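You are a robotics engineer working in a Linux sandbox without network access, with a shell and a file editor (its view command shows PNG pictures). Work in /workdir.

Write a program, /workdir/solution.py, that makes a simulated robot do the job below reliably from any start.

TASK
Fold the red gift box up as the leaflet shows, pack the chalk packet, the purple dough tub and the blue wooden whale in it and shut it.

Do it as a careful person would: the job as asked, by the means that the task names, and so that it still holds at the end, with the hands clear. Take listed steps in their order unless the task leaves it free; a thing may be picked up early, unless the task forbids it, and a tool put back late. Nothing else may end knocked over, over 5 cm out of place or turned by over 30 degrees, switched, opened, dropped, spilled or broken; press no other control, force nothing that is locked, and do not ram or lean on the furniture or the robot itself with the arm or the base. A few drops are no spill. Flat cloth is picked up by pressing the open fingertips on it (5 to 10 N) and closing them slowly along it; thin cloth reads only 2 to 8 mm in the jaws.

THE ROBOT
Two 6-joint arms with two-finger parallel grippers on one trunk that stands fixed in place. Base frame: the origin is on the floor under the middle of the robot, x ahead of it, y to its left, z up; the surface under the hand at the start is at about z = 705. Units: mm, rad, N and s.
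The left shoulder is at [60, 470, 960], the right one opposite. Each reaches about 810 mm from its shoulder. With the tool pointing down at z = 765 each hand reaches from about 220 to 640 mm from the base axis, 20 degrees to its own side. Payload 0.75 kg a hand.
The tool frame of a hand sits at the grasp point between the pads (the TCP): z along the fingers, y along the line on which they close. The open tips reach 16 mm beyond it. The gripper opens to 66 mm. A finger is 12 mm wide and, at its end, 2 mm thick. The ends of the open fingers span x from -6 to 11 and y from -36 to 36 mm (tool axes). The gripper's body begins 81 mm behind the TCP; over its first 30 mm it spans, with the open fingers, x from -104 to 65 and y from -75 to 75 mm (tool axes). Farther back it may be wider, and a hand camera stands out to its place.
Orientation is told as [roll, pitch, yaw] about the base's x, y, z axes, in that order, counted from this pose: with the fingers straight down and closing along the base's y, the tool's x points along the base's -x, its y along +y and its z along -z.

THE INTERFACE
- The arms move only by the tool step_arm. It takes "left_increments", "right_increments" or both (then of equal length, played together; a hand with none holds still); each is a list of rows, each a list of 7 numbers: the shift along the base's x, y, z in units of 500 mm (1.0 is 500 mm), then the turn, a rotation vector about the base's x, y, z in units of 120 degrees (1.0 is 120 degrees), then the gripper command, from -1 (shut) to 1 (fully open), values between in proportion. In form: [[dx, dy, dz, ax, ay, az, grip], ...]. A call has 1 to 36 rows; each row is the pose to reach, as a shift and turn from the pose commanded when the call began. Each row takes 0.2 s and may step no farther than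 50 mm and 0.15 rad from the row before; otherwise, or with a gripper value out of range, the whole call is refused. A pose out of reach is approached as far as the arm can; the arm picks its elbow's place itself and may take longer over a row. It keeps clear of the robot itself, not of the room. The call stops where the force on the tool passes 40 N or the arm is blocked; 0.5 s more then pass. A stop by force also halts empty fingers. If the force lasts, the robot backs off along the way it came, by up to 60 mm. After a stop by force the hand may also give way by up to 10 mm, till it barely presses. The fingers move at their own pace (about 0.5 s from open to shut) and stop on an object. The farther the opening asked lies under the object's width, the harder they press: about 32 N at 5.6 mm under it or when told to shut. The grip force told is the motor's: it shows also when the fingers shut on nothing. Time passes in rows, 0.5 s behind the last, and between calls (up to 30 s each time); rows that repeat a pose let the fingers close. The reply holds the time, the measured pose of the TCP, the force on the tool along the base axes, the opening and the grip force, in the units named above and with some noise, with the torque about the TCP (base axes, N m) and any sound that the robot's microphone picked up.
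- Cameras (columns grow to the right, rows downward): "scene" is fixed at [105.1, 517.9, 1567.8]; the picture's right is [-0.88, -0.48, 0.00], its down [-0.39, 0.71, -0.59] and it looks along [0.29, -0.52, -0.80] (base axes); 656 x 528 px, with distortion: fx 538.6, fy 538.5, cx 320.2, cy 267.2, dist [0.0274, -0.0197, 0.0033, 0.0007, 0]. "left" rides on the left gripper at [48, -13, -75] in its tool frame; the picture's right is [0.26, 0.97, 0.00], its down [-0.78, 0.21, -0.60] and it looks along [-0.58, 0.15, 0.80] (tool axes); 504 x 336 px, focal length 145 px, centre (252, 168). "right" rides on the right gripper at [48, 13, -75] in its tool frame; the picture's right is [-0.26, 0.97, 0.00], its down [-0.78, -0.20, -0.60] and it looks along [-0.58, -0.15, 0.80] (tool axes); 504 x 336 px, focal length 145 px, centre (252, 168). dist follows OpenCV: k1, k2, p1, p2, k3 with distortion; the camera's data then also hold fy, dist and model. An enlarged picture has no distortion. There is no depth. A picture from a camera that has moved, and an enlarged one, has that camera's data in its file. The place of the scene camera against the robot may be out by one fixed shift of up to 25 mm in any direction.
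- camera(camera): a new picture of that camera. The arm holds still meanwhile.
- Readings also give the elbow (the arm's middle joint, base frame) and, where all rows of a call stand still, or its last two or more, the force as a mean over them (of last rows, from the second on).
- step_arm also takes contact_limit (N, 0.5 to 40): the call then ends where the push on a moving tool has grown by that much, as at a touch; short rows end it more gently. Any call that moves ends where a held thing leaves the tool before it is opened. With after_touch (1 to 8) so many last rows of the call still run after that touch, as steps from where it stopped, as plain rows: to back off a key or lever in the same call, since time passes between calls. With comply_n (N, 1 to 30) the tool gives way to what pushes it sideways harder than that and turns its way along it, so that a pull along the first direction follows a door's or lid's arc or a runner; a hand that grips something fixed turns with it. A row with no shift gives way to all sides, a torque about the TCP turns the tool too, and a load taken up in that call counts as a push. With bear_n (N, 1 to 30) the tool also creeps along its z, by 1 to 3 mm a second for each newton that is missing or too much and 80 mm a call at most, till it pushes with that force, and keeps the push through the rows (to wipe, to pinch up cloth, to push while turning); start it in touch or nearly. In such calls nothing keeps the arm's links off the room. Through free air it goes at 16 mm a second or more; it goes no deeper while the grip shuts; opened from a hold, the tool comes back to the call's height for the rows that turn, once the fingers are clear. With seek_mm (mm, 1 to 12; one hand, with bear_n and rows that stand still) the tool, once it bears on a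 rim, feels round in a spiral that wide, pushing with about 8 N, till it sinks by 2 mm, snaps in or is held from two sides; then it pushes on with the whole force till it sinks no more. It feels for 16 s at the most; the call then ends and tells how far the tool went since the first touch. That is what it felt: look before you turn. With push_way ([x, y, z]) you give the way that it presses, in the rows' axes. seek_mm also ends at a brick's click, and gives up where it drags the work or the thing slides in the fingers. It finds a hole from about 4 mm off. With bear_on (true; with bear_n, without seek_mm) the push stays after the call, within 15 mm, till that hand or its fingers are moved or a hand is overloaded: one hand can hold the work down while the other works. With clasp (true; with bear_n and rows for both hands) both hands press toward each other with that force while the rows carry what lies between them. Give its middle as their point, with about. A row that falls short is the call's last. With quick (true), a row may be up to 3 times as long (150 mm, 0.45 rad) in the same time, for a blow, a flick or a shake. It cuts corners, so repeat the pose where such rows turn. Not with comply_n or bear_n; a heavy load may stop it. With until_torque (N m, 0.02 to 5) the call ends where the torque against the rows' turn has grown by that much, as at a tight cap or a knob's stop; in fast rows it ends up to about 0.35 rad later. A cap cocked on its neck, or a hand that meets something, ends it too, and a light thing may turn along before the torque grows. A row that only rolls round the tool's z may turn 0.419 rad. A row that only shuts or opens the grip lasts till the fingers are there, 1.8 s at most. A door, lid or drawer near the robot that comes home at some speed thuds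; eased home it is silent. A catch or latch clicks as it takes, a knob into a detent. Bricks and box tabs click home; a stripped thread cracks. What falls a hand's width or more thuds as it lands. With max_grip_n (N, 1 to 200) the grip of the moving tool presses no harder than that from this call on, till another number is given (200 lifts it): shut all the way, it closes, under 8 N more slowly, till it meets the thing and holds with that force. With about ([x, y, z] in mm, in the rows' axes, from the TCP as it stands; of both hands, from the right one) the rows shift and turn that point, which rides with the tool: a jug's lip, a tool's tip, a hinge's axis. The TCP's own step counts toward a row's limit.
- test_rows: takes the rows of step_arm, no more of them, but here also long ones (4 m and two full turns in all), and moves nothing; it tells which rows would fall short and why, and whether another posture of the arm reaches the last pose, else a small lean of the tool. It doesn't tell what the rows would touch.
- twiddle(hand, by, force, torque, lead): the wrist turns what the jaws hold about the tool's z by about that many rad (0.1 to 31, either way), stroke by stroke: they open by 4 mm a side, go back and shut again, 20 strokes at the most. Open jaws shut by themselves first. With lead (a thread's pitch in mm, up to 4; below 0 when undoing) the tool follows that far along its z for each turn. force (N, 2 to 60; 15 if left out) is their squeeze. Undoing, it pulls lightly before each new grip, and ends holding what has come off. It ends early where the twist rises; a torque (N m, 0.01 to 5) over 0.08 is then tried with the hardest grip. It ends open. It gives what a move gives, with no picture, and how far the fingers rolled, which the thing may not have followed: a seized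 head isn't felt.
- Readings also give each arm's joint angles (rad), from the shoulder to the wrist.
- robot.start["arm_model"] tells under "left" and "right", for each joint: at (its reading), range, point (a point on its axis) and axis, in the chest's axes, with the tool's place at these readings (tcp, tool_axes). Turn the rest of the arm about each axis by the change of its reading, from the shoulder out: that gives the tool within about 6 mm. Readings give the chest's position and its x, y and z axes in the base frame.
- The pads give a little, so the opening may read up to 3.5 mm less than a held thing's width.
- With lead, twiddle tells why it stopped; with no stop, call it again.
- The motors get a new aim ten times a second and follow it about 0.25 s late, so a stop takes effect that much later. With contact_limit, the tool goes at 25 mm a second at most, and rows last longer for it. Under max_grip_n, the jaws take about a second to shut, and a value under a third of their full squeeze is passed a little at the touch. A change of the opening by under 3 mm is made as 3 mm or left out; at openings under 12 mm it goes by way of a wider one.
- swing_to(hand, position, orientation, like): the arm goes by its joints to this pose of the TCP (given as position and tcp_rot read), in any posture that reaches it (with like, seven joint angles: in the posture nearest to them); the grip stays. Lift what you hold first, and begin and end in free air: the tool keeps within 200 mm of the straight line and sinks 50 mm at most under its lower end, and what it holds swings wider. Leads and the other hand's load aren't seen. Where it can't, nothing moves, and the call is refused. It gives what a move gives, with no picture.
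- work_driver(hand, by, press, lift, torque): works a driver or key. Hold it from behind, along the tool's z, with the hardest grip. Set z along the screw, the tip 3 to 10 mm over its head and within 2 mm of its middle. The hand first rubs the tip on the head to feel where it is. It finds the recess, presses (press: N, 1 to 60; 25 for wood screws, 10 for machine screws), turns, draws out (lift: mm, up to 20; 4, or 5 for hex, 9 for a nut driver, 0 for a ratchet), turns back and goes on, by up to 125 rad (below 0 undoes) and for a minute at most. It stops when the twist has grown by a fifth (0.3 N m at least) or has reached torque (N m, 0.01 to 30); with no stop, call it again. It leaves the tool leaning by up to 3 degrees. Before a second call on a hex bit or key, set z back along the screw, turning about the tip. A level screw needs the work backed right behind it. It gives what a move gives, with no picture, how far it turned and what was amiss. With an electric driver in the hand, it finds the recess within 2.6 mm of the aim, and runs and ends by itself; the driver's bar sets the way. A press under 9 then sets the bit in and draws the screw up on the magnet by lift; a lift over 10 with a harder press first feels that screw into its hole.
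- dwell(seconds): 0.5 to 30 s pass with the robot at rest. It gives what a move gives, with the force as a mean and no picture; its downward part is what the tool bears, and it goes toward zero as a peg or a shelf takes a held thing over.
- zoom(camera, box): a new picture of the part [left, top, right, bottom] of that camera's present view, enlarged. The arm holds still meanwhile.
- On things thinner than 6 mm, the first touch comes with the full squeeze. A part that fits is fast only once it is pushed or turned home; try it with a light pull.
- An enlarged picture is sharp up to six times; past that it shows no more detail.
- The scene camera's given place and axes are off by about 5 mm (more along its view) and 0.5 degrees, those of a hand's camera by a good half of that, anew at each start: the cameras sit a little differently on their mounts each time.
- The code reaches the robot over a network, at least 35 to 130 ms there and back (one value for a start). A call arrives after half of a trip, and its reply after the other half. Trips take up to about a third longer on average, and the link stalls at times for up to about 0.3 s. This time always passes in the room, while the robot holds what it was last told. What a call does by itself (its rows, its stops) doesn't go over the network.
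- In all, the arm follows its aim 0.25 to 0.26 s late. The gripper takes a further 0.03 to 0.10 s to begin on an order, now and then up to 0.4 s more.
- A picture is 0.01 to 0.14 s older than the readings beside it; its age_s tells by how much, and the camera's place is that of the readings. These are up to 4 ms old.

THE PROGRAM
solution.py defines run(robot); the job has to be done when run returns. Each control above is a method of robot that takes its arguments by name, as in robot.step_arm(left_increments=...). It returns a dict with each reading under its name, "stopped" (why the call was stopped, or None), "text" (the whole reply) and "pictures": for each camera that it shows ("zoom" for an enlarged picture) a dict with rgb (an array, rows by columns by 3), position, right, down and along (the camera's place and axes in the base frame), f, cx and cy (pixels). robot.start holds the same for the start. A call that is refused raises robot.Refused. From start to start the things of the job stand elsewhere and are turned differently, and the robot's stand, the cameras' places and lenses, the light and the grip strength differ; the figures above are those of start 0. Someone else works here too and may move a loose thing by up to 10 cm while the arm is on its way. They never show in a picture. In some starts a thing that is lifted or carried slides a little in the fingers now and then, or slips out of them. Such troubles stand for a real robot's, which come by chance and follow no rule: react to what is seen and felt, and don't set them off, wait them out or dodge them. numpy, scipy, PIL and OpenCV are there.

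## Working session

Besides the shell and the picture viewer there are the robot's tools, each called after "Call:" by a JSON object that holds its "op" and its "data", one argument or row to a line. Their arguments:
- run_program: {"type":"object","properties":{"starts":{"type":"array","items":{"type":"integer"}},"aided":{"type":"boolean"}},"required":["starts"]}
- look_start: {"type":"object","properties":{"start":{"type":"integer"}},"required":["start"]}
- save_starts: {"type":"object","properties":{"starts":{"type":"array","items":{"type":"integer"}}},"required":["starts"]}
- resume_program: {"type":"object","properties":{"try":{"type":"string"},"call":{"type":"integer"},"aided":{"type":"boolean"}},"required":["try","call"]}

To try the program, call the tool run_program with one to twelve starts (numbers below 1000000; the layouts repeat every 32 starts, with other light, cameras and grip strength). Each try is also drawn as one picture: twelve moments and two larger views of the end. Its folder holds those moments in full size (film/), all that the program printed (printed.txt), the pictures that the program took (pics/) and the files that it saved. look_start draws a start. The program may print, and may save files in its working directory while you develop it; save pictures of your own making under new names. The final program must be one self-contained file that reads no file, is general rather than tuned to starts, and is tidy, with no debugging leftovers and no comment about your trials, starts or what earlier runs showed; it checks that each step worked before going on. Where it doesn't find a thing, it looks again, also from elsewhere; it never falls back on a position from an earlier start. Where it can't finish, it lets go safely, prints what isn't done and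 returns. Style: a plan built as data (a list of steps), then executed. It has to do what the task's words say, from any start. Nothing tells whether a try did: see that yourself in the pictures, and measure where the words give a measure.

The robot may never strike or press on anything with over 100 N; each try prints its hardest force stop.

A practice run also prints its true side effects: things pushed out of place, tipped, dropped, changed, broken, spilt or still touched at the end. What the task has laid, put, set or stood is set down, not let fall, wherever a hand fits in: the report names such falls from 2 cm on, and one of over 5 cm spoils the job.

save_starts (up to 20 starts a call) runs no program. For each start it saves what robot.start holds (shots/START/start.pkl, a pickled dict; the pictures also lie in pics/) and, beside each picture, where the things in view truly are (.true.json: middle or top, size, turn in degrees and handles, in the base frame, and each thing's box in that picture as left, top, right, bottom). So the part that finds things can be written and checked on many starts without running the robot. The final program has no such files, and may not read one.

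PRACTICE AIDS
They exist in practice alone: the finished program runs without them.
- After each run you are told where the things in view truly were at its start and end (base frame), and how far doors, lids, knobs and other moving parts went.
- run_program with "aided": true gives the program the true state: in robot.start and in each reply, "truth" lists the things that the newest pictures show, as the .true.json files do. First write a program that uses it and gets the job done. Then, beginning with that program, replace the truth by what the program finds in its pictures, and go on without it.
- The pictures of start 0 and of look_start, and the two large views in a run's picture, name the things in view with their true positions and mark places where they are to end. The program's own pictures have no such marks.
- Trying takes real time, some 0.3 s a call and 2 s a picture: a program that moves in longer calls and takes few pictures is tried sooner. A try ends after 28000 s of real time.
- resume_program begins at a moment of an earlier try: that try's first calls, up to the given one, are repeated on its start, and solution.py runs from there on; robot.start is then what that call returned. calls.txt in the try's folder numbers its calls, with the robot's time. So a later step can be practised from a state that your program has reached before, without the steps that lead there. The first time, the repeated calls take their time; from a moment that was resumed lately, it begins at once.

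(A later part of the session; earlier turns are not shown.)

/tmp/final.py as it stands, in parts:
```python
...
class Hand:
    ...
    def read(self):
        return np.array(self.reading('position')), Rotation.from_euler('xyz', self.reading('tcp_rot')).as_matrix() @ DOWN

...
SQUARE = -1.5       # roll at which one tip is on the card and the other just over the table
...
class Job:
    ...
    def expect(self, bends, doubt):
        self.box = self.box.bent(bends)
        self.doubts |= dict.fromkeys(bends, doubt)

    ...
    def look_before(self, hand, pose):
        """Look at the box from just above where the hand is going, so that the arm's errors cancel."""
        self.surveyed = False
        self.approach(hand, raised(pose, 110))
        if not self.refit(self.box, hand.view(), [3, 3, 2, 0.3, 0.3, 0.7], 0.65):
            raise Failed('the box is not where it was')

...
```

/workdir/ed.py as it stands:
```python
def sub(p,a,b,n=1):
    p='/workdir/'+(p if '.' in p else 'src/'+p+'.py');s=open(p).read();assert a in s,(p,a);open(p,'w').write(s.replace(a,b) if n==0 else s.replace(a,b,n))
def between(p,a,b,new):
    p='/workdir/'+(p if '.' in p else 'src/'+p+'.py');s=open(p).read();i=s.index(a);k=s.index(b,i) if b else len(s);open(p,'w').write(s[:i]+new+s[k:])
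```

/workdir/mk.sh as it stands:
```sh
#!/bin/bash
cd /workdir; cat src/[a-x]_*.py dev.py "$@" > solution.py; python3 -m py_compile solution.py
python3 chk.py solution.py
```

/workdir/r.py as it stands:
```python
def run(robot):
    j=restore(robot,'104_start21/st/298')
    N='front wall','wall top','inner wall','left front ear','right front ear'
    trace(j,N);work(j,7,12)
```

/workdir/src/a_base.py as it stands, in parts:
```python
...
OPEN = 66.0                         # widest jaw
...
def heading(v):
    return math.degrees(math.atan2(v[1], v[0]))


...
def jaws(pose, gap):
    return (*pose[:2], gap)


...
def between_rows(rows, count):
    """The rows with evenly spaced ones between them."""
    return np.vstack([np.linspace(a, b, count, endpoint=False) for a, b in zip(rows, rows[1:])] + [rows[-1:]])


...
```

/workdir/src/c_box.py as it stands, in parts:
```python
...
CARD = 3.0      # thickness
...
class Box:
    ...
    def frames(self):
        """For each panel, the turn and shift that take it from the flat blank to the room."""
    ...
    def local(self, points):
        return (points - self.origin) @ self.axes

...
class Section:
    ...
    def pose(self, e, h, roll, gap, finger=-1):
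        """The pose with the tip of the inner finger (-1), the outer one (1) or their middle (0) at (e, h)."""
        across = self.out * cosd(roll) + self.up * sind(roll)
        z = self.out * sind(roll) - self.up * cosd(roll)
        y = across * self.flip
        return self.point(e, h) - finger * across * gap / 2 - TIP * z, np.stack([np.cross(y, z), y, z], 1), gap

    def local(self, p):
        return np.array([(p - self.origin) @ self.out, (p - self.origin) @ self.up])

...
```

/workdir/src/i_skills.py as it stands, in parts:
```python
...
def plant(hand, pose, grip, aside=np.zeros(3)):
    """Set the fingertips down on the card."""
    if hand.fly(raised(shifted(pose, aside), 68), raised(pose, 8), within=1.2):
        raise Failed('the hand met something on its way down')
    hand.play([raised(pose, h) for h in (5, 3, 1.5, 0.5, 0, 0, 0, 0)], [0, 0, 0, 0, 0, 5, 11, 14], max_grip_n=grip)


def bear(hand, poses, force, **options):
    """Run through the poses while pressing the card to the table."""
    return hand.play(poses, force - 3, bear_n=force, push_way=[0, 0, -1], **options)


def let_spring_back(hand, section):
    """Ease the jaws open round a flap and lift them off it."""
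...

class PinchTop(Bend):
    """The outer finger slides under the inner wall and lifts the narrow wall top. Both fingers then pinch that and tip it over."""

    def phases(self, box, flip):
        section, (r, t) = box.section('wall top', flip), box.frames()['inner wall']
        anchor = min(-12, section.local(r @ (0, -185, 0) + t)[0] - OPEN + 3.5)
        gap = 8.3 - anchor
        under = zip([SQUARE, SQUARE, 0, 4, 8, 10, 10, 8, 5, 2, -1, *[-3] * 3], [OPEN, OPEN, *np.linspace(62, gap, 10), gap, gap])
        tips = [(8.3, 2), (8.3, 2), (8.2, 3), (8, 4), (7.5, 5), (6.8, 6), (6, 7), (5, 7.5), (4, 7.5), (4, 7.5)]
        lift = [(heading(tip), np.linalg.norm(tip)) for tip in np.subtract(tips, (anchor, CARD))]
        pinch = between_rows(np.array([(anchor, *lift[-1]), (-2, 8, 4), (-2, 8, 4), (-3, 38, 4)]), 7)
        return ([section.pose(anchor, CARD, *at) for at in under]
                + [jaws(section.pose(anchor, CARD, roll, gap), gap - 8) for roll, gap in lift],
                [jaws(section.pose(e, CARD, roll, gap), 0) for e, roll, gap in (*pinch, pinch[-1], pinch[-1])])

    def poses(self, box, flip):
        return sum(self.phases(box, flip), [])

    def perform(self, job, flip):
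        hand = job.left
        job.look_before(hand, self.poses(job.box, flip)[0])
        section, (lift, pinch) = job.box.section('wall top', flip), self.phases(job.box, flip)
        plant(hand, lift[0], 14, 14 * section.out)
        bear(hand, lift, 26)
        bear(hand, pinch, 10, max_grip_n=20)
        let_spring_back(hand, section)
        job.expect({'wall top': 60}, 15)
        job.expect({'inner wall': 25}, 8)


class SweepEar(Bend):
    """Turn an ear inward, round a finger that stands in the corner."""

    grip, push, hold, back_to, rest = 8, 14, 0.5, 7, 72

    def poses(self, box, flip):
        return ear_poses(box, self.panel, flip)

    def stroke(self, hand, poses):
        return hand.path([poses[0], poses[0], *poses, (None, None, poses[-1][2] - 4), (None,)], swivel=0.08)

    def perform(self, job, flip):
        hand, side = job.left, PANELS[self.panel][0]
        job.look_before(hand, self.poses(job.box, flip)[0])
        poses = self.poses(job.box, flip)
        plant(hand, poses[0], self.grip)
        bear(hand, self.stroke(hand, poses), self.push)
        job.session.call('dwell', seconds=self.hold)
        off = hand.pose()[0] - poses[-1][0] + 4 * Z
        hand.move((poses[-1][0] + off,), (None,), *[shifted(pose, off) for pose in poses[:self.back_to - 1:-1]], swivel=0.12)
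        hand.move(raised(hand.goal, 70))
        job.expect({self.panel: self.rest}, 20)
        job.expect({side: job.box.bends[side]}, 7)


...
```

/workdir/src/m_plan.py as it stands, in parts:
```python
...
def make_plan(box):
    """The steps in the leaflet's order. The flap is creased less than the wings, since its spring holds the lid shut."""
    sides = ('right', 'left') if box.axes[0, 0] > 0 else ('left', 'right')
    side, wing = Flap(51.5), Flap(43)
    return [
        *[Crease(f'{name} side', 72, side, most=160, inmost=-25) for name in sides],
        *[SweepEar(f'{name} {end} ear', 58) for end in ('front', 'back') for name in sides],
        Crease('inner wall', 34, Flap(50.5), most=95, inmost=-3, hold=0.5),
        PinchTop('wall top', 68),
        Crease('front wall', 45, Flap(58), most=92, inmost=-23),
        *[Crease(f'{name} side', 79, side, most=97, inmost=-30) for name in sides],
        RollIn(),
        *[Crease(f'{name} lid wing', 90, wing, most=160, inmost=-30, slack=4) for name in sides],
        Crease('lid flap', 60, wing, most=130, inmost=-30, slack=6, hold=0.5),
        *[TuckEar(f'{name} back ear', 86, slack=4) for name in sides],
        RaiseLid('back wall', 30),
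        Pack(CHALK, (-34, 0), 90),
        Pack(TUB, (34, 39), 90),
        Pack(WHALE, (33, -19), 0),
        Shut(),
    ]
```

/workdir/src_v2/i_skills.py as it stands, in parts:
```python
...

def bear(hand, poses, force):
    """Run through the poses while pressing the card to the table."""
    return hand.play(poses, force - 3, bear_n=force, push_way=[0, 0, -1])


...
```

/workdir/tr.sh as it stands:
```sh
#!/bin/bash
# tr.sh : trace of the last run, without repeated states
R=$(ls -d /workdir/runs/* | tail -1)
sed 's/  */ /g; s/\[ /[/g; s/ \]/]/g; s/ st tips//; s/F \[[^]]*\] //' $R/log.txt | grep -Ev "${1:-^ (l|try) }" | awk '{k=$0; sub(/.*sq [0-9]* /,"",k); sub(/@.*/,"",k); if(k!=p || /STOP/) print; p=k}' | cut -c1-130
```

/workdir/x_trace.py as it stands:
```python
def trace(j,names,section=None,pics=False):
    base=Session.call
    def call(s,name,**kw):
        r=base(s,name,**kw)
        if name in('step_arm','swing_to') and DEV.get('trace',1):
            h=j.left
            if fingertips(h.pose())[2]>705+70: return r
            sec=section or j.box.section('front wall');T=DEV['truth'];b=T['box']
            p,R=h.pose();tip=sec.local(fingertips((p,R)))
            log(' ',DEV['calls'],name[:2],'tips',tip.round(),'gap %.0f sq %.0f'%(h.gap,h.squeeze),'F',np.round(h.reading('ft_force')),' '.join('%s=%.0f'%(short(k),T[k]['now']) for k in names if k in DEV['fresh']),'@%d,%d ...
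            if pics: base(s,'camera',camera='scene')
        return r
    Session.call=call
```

```bash
cd /workdir && ./tr.sh | sed 's/lfe=[0-9]* rfe/e/' | head -70
```

```text
== mark 298 7 fold the wall top t611
 302 [69. 9.] gap 66 sq 0 fw=-0 wt=-0 iw=38 e=77 @476,394,707 t0 
 303 [69. 2.] gap 66 sq 0 fw=-0 wt=0 iw=38 e=77 @476,394,706 t0 
 304 [47. 6.] gap 20 sq 13 fw=-0 wt=34 iw=71 e=77 @476,394,707 t0 
 305 [48. 6.] gap 2 sq 21 fw=-0 wt=28 iw=101 e=76 @477,388,706 t0 
 306 [79. 19.] gap 66 sq 0 fw=1 wt=14 iw=52 e=76 @474,387,707 t0 
 S 311 0.97 491,389/177 [17 2 0] wt=46/? iw=19/52 
 S 314 0.99 490,388/177 [16 1 0] wt=46/? iw=19/? 
 318 [53. 11.] gap 66 sq 0 fw=1 wt=14 iw=52 e=76 @474,387,707 t0 
 323 [54. 3.] gap 66 sq 0 fw=-0 wt=14 iw=52 e=76 @474,387,706 t0 
 324 [40. 6.] gap 37 sq 13 fw=0 wt=32 iw=68 e=76 @474,387,707 t0 
 325 [51. 7.] gap 2 sq 19 fw=-0 wt=28 iw=99 e=76 @474,382,706 t0 
 326 [85. 20.] gap 66 sq 0 fw=1 wt=15 iw=54 e=76 @472,384,707 t0 
 S 331 0.98 488,386/177 [17 2 0] wt=51/? iw=17/54 
 S 334 0.99 488,385/177 [16 1 0] wt=51/? iw=17/? 
 338 [50. 11.] gap 66 sq 0 fw=1 wt=15 iw=54 e=76 @472,384,707 t0 
 343 [50. 3.] gap 66 sq 0 fw=-0 wt=15 iw=54 e=76 @472,384,706 t0 
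 344 [38. 8.] gap 41 sq 12 fw=6 wt=32 iw=68 e=76 @472,384,707 t0 
 345 [50. 7.] gap 2 sq 23 fw=-0 wt=30 iw=98 e=76 @472,378,706 t0 
 346 [80. 22.] gap 66 sq 0 fw=1 wt=15 iw=55 e=76 @469,378,706 t0 
 S 351 0.98 486,379/177 [17 2 0] wt=53/? iw=16/55 
 S 354 0.99 485,378/177 [16 1 0] wt=53/? iw=16/? 
== mark 354 8 fold the front wall t711
 358 [29. 9.] gap 66 sq 0 fw=-0 wt=15 iw=55 e=76 @469,372,707 t0 
 359 [29. 2.] gap 66 sq 0 fw=0 wt=15 iw=55 e=76 @469,372,707 t0 
 361 [30. 2.] gap 63 sq 4 fw=0 wt=15 iw=57 e=76 @470,374,707 t0 
 362 [15. 26.] gap 54 sq 6 fw=48 wt=26 iw=67 e=76 @470,374,707 t0 
 363 [25. 24.] gap 66 sq 0 fw=22 wt=17 iw=63 e=76 @469,373,706 t0 
 S 368 0.97 485,372/177 [17 2 1] fw=20/22 wt=50/? iw=18/55 
 373 [24. 12.] gap 66 sq 0 fw=22 wt=15 iw=55 e=76 @469,371,706 t0 
 379 [8. 23.] gap 50 sq 4 fw=77 wt=17 iw=55 e=86 @469,371,706 t0 
 380 [19. 22.] gap 66 sq 0 fw=37 wt=15 iw=55 e=77 @467,365,707 t0 
 S 385 0.97 483,366/178 [17 2 0] fw=33/? wt=51/15 iw=24/55 
 390 [16. 9.] gap 66 sq 0 fw=37 wt=15 iw=55 e=77 @467,365,707 t0 
 396 [2. 15.] gap 36 sq 0 fw=86 wt=16 iw=52 e=88 @467,357,706 t0 
 398 [19. 18.] gap 66 sq 0 fw=45 wt=15 iw=52 e=77 @467,356,707 t0 
 S 403 0.95 484,357/178 [17 2 0] fw=43/45 wt=45/15 iw=23/52 
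 408 [11. 10.] gap 66 sq 0 fw=45 wt=15 iw=52 e=77 @467,356,707 t0 
 410 [-7. 13.] gap 38 sq 0 fw=95 wt=18 iw=52 e=113 @467,356,706 t0 
 412 [7. 13.] gap 66 sq 0 fw=54 wt=15 iw=52 e=78 @467,336,707 t0 
 S 417 0.96 483,337/177 [17 2 2] fw=46/54 wt=70/15 iw=4/52 lfe=72/78 
== mark 417 9 fold the left side t885
 422 [-77. 11.] gap 66 sq 0 fw=54 wt=15 iw=52 e=78 @466,336,707 t0 
 424 [-77. 9.] gap 36 sq 7 fw=53 wt=15 iw=52 e=77 @468,336,706 t0 
 426 [-78. 13.] gap 66 sq 0 fw=52 wt=15 iw=52 e=77 @464,335,706 t0 
 S 431 0.88 480,337/178 [17 2 0] wt=71/15 iw=6/52 ls=86/85 lfe=83/84 lbe=69/71 
== mark 431 10 fold the right side t937
 436 [-76. 10.] gap 66 sq 0 fw=52 wt=15 iw=52 e=77 @463,335,706 t0 
 438 [-78. 7.] gap 38 sq 7 fw=52 wt=15 iw=52 e=89 @464,335,706 t0 
 440 [-77. 11.] gap 66 sq 0 fw=52 wt=15 iw=51 e=82 @473,335,706 t0 
 S 445 0.88 490,336/177 [18 2 0] wt=68/15 iw=3/51 rs=83/83 rfe=84/82 rbe=76/78 
== mark 445 11 roll the front wall over the ears and click it home t990
 455 [30. 57.] gap 66 sq 0 fw=54 wt=21 iw=82 e=82 @473,335,707 t0 
 456 [-3. 42.] gap 66 sq 0 fw=86 wt=23 iw=87 e=122 @473,334,706 t0 
 call 457 step_arm row 25 the held thing left the tool; C=M 
 457 [-15. 18.] gap 28 sq 2 fw=90 wt=36 iw=118 e=90 @473,333,706 t0 STOP
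 458 [-15. 18.] gap 27 sq 2 fw=90 wt=35 iw=120 e=90 @473,333,706 t0 
 459 [-10. 23.] gap 13 sq 21 fw=90 wt=48 iw=124 e=90 @475,333,708 t1 
 460 [-6. 25.] gap 9 sq 17 fw=91 wt=57 iw=122 e=90 @474,335,710 t2 
 461 [-6. 28.] gap 9 sq 15 fw=90 wt=59 iw=121 e=90 @474,336,711 t3 
 462 [-5. 30.] gap 9 sq 15 fw=90 wt=59 iw=120 e=90 @474,336,713 t4 
 465 [-6. 1.] gap 9 sq 13 fw=90 wt=61 iw=119 e=90 @471,335,708 t1 
 466 [-15. 14.] gap 27 sq 3 fw=89 wt=47 iw=110 e=90 @476,334,713 t2 
 467 [-8. 13.] gap 10 sq 7 fw=90 wt=56 iw=121 e=90 @475,333,714 t3 
 468 [-6. 16.] gap 9 sq 11 fw=90 wt=59 iw=120 e=90 @475,335,715 t4 
 469 [-4. 19.] gap 9 sq 11 fw=90 wt=60 iw=120 e=90 @476,337,718 t5 
 473 [-3. 1.] gap 9 sq 18 fw=90 wt=60 iw=119 e=90 @469,338,708 t1 
 474 [-14. 12.] gap 26 sq 4 fw=89 wt=48 iw=112 e=90 @477,333,711 t2 
 call 475 step_arm row 4 the held thing left the tool; C=M 
 475 [-10. 13.] gap 9 sq 19 fw=90 wt=58 iw=121 e=90 @477,330,712 t3 STOP
```

```bash
cd /workdir && python3 - <<'P'
from ed import sub
f='src/i_skills.py'
s=open(f).read()
a=s.index('class PinchTop(Bend):');b=s.index('class SweepEar')
s=s[:a]+'''class RaiseTop(Bend):
    """The outer finger slides under the inner wall, and then pushes the narrow wall top over by its far crease."""

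    # That fingertip's e and h.
    PUSH = np.array([(8.3, 2), (8.3, 2), (8.2, 3), (7.8, 4), (7, 5), (6, 6), (4.5, 6.5), (3, 7), (1, 7), (-1, 7), (-3, 7), (-3, 7), (-3, 7)])

    def poses(self, box, flip):
        section, (r, t) = box.section('wall top', flip), box.frames()['inner wall']
        anchor = min(-20, section.local(r @ (0, -185, 0) + t)[0] - OPEN + 3.5)
        gap, tips = self.PUSH[0, 0] - anchor, self.PUSH - (anchor, CARD)
        under = zip([SQUARE, SQUARE, 0, 4, 8, 10, 10, 8, 5, 2, -1, *[-2] * 3], [OPEN, OPEN, *np.linspace(62, gap, 10), gap, gap])
        return ([section.pose(anchor, CARD, *at) for at in under]
                + [jaws(section.pose(anchor - pull, CARD, heading(tip), np.linalg.norm(tip)), np.linalg.norm(tip) - 5)
                   for pull, tip in zip(np.linspace(0, 8, len(tips)), tips)])

    def perform(self, job, flip):
        hand = job.left
        job.look_before(hand, self.poses(job.box, flip)[0])
        section, poses = job.box.section('wall top', flip), self.poses(job.box, flip)
        plant(hand, poses[0], 20, 18 * section.out)
        bear(hand, poses, 30)
        let_spring_back(hand, section)
        job.expect({'wall top': 55}, 15)
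        job.expect({'inner wall': job.box.bends['inner wall']}, 4)


'''+s[b:]
open(f,'w').write(s)
sub(f,"poses, force, **options):","poses, force):");sub(f,"push_way=[0, 0, -1], **options)","push_way=[0, 0, -1])")
sub('src/m_plan.py',"PinchTop('wall top', 68)","RaiseTop('wall top', 80)")
P
sed -i 's/work(j,7,12)/work(j,7,8)/' r.py; ./mk.sh x_trace.py r.py
```

```text
(no output)
```

Call:
{"op": "resume_program", "data": {
  "try": "104_start21",
  "call": 298,
  "aided": true
}}

```text
start 21: the program ran to its end; ended at 707 s after 66 calls; force stops 3, the hardest at 45 N; side effects: none; picture: runs/106_start21/film.png
truly, at the start (base frame, mm): red gift box middle [464.0, 389.0, 706.0], turned 176.0 degrees; chalk packet middle [569.0, -102.0, 720.0], turned -81.0 degrees; red gift box inside top [464.0, 388.0, 708.0], turned 176.0 degrees; purple dough tub middle [484.0, -118.0, 725.0], turned -86.0 degrees; blue wooden whale middle [400.0, -109.0, 720.0], turned -94.0 degrees; tray of presents middle [483.0, -108.0, 712.0], turned -86.0 degrees; red gift box lid middle [451.0, 191.0, 706.0], turned to 0.0 degrees (shut 90.0, open 0.0); red gift box right lid wing middle [344.0, 195.0, 706.0], turned to 0.0 degrees (shut 90.0, open 0.0); red gift box back wall middle [457.0, 287.0, 706.0], turned to -0.0 degrees (shut 90.0, open 0.0); red gift box lid flap middle [444.0, 98.0, 706.0], turned to 0.0 degrees (shut 90.0, open 0.0); red gift box right back ear middle [341.0, 296.0, 706.0], turned to 0.0 degrees (shut 90.0, open 0.0); red gift box left lid wing middle [557.0, 180.0, 706.0], turned to 0.0 degrees (shut 90.0, open 0.0); red gift box left back ear middle [574.0, 280.0, 706.0], turned to 0.0 degrees (shut 90.0, open 0.0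); red gift box right side middle [348.0, 397.0, 706.0], turned to 0.0 degrees (shut 90.0, open 0.0); middle birch drawer middle [481.0, -178.0, 591.0], slid to 0.0 (shut 0.0, open 304.0); blue cylinder block middle [708.0, -93.0, 724.0], turned -73.0 degrees
truly, at the end (base frame, mm): red gift box middle [477.0, 363.0, 706.0], turned 177.0 degrees; chalk packet middle [569.0, -102.0, 720.0], turned -81.0 degrees; red gift box inside top [476.0, 361.0, 708.0], turned 177.0 degrees; purple dough tub middle [484.0, -118.0, 725.0], turned -86.0 degrees; blue wooden whale middle [400.0, -109.0, 720.0], turned -94.0 degrees; red gift box right back ear middle [402.0, 288.0, 738.0], turned to 78.8 degrees (shut 90.0, open 0.0); red gift box left back ear middle [545.0, 277.0, 739.0], turned to 71.4 degrees (shut 90.0, open 0.0); red gift box back wall middle [471.0, 261.0, 706.0], turned to 0.0 degrees (shut 90.0, open 0.0); red gift box right side middle [379.0, 368.0, 731.0], turned to 76.7 degrees (shut 90.0, open 0.0); red gift box left side middle [575.0, 358.0, 731.0], turned to 73.2 degrees (shut 90.0, open 0.0); red gift box right front ear middle [411.0, 447.0, 738.0], turned to 76.5 degrees (shut 90.0, open 0.0); red gift box left front ear middle [553.0, 441.0, 739.0], turned to 73.0 degrees (shut 90.0, open 0.0); red gift box lid middle [466.0, 164.0, 706.0], turned to 0.0 degrees (shut 90.0, open 0.0); red gift box right lid wing middle [359.0, 167.0, 707.0], turned to 0.1 degrees (shut 90.0, open 0.0); red gift box left lid wing middle [572.0, 155.0, 707.0], turned to 0.2 degrees (shut 90.0, open 0.0); red gift box front wall middle [482.0, 465.0, 707.0], turned to 0.7 degrees (shut 90.0, open 0.0)
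truly, parts that move: red gift box lid turns from 90 (shut) to 0 (open) degrees: 0 at the start, -0.1 to 0 on the way, 0 at the end; red gift box right lid wing turns from 90 (shut) to 0 (open) degrees: 0 at the start, 0 to 0.1 on the way, 0.1 at the end; red gift box back wall turns from 90 (shut) to 0 (open) degrees: -0 at the start, -0.2 to -0 on the way, 0 at the end; red gift box lid flap turns from 90 (shut) to 0 (open) degrees: 0 at the start, 0 to 0 on the way, 0 at the end; red gift box right back ear turns from 90 (shut) to 0 (open) degrees: 0 at the start, 0 to 79.1 on the way, 78.8 at the end; red gift box left lid wing turns from 90 (shut) to 0 (open) degrees: 0 at the start, 0 to 0.2 on the way, 0.2 at the end; red gift box left back ear turns from 90 (shut) to 0 (open) degrees: 0 at the start, 0 to 71.6 on the way, 71.4 at the end; red gift box right side turns from 90 (shut) to 0 (open) degrees: 0 at the start, 0 to 76.7 on the way, 76.7 at the end
```

```bash
cd /workdir && ./tr.sh | sed 's/lfe=[0-9]* rfe/e/' | head -40
```

```text
== mark 298 7 fold the wall top t611
 302 [64. 10.] gap 66 sq 0 fw=-0 wt=-0 iw=38 e=77 @476,394,707 t0 
 307 [65. 3.] gap 66 sq 0 fw=0 wt=-0 iw=38 e=77 @475,394,707 t0 
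 308 [44. 7.] gap 23 sq 18 fw=-0 wt=52 iw=55 e=77 @476,394,707 t0 
 309 [65. 13.] gap 66 sq 0 fw=-0 wt=24 iw=39 e=76 @475,379,707 t0 
 S 314 0.97 492,380/177 [17 2 0] wt=25/? 
 S 317 0.98 491,379/177 [16 1 1] 
 321 [56. 9.] gap 66 sq 0 fw=-0 wt=24 iw=39 e=76 @475,379,707 t0 
 call 325 step_arm row 5 passed its limit at 45 N 
 325 [53. 4.] gap 60 sq 0 fw=0 wt=24 iw=39 e=76 @475,378,707 t0 STOP
 S 331 0.97 492,380/177 [17 2 1] wt=28/? 
 S 334 0.98 491,378/177 [16 1 0] 
 338 [55. 10.] gap 66 sq 0 fw=0 wt=24 iw=39 e=76 @475,378,707 t0 
 339 [54. 2.] gap 66 sq 0 fw=-0 wt=24 iw=39 e=76 @476,378,706 t0 
 call 340 step_arm row 18 passed its limit at 42 N 
 340 [41. 2.] gap 38 sq 1 fw=0 wt=30 iw=48 e=76 @476,376,707 t0 STOP
 341 [53. 19.] gap 66 sq 0 fw=1 wt=24 iw=39 e=76 @476,367,706 t0 
 S 346 0.97 492,368/177 [17 2 1] wt=31/? iw=32/39 
 S 349 0.97 492,367/177 [16 1 1] 
 353 [54. 10.] gap 66 sq 0 fw=1 wt=24 iw=39 e=76 @476,367,706 t0 
 354 [54. 2.] gap 66 sq 0 fw=-0 wt=24 iw=39 e=76 @476,367,706 t0 
 call 355 step_arm row 6 passed its limit at 43 N 
 355 [50. 5.] gap 57 sq 0 fw=0 wt=25 iw=40 e=76 @476,367,707 t0 STOP
 356 [51. 20.] gap 66 sq 0 fw=1 wt=24 iw=39 e=76 @477,363,706 t0 
 S 361 0.98 493,364/177 [17 2 1] wt=34/? 
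 S 364 0.99 492,363/176 [16 1 0] 
FAILED it has not worked in several tries
lbe=71 lfe=73 ls=73 rbe=79 rfe=76 rs=77 @477,363,706 y177 t0
```

```bash
cd /workdir && python3 - <<'P'
from ed import sub
f='src/i_skills.py'
sub(f,"PUSH = np.array([(8.3, 2), (8.3, 2), (8.2, 3), (7.8, 4), (7, 5), (6, 6), (4.5, 6.5), (3, 7), (1, 7), (-1, 7), (-3, 7), (-3, 7), (-3, 7)])",
"PUSH = between_rows(np.array([(8.3, 2), (8.2, 3), (6, 7), (2, 11), (-3, 13), (-7, 14), (-7, 14)]), 3)")
sub(f,"plant(hand, poses[0], 20, 18 * section.out)\n        bear(hand, poses, 30)","plant(hand, poses[0], 16, 18 * section.out)\n        bear(hand, poses, 25)")
P
./mk.sh x_trace.py r.py
```

```text
(no output)
```

Call:
{"op": "resume_program", "data": {
  "try": "104_start21",
  "call": 298,
  "aided": true
}}

```text
start 21: the program ran to its end; ended at 666 s after 31 calls; force stops 0; side effects: none; picture: runs/107_start21/film.png
truly, at the start (base frame, mm): red gift box middle [464.0, 389.0, 706.0], turned 176.0 degrees; chalk packet middle [569.0, -102.0, 720.0], turned -81.0 degrees; red gift box inside top [464.0, 388.0, 708.0], turned 176.0 degrees; purple dough tub middle [484.0, -118.0, 725.0], turned -86.0 degrees; blue wooden whale middle [400.0, -109.0, 720.0], turned -94.0 degrees; tray of presents middle [483.0, -108.0, 712.0], turned -86.0 degrees; red gift box lid middle [451.0, 191.0, 706.0], turned to 0.0 degrees (shut 90.0, open 0.0); red gift box right lid wing middle [344.0, 195.0, 706.0], turned to 0.0 degrees (shut 90.0, open 0.0); red gift box back wall middle [457.0, 287.0, 706.0], turned to -0.0 degrees (shut 90.0, open 0.0); red gift box lid flap middle [444.0, 98.0, 706.0], turned to 0.0 degrees (shut 90.0, open 0.0); red gift box right back ear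 middle [341.0, 296.0, 706.0], turned to 0.0 degrees (shut 90.0, open 0.0); red gift box left lid wing middle [557.0, 180.0, 706.0], turned to 0.0 degrees (shut 90.0, open 0.0); red gift box left back ear middle [574.0, 280.0, 706.0], turned to 0.0 degrees (shut 90.0, open 0.0); red gift box right side middle [348.0, 397.0, 706.0], turned to 0.0 degrees (shut 90.0, open 0.0); middle birch drawer middle [481.0, -178.0, 591.0], slid to 0.0 (shut 0.0, open 304.0); blue cylinder block middle [708.0, -93.0, 724.0], turned -73.0 degrees
truly, at the end (base frame, mm): red gift box middle [475.0, 370.0, 706.0], turned 178.0 degrees; chalk packet middle [569.0, -102.0, 720.0], turned -81.0 degrees; red gift box inside top [475.0, 368.0, 708.0], turned 178.0 degrees; purple dough tub middle [484.0, -118.0, 725.0], turned -86.0 degrees; blue wooden whale middle [400.0, -109.0, 720.0], turned -94.0 degrees; red gift box right back ear middle [402.0, 294.0, 738.0], turned to 78.9 degrees (shut 90.0, open 0.0); red gift box left back ear middle [545.0, 285.0, 739.0], turned to 71.4 degrees (shut 90.0, open 0.0); red gift box back wall middle [472.0, 268.0, 706.0], turned to 0.0 degrees (shut 90.0, open 0.0); red gift box right side middle [378.0, 373.0, 731.0], turned to 76.7 degrees (shut 90.0, open 0.0); red gift box left side middle [574.0, 366.0, 731.0], turned to 73.2 degrees (shut 90.0, open 0.0); red gift box lid middle [468.0, 171.0, 706.0], turned to -0.0 degrees (shut 90.0, open 0.0); red gift box right front ear middle [408.0, 452.0, 738.0], turned to 77.4 degrees (shut 90.0, open 0.0); red gift box left front ear middle [550.0, 449.0, 739.0], turned to 74.0 degrees (shut 90.0, open 0.0); red gift box right lid wing middle [362.0, 171.0, 707.0], turned to 0.1 degrees (shut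 90.0, open 0.0); red gift box left lid wing middle [575.0, 164.0, 707.0], turned to 0.2 degrees (shut 90.0, open 0.0); red gift box inner wall middle [480.0, 503.0, 737.0], turned to 39.0 degrees (shut 90.0, open 0.0)
truly, parts that move: red gift box lid turns from 90 (shut) to 0 (open) degrees: 0 at the start, 0 to 0 on the way, -0 at the end; red gift box right lid wing turns from 90 (shut) to 0 (open) degrees: 0 at the start, 0 to 0.1 on the way, 0.1 at the end; red gift box back wall turns from 90 (shut) to 0 (open) degrees: -0 at the start, -0.1 to -0 on the way, 0 at the end; red gift box lid flap turns from 90 (shut) to 0 (open) degrees: 0 at the start, 0 to 0 on the way, 0 at the end; red gift box right back ear turns from 90 (shut) to 0 (open) degrees: 0 at the start, 0 to 79.1 on the way, 78.9 at the end; red gift box left lid wing turns from 90 (shut) to 0 (open) degrees: 0 at the start, 0 to 0.2 on the way, 0.2 at the end; red gift box left back ear turns from 90 (shut) to 0 (open) degrees: 0 at the start, 0 to 71.6 on the way, 71.4 at the end; red gift box right side turns from 90 (shut) to 0 (open) degrees: 0 at the start, 0 to 76.7 on the way, 76.7 at the end
```

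```bash
cd /workdir && ./tr.sh | sed 's/lfe=[0-9]* rfe/e/' | head -40
```

```text
== mark 298 7 fold the wall top t611
 302 [65. 10.] gap 66 sq 0 fw=-0 wt=-0 iw=38 e=77 @476,394,707 t0 
 303 [65. 3.] gap 66 sq 0 fw=-0 wt=0 iw=38 e=77 @476,394,706 t0 
 304 [43. 8.] gap 11 sq 9 fw=-0 wt=73 iw=61 e=77 @475,391,707 t0 
 305 [68. 19.] gap 66 sq 0 fw=-0 wt=37 iw=39 e=77 @475,386,707 t0 
 S 310 0.97 492,387/177 [17 2 0] wt=48/? iw=27/39 
 S 313 0.99 491,386/177 [16 1 0] iw=27/39 
 317 [43. 11.] gap 66 sq 0 fw=-0 wt=37 iw=39 e=77 @475,386,707 t0 
 319 [43. 3.] gap 66 sq 0 fw=0 wt=37 iw=39 e=77 @476,386,707 t0 
 320 [30. 13.] gap 42 sq 14 fw=14 wt=92 iw=37 e=83 @476,386,707 t0 
 321 [42. 16.] gap 66 sq 0 fw=0 wt=49 iw=39 e=77 @475,370,706 t0 
 S 326 0.97 492,371/178 [17 2 0] wt=55/? iw=30/39 
 S 329 0.99 491,370/178 [16 1 0] iw=30/39 
== mark 329 end
iw=39 lbe=71 lfe=74 ls=73 rbe=79 rfe=77 rs=77 @475,370,706 y178 t0
```

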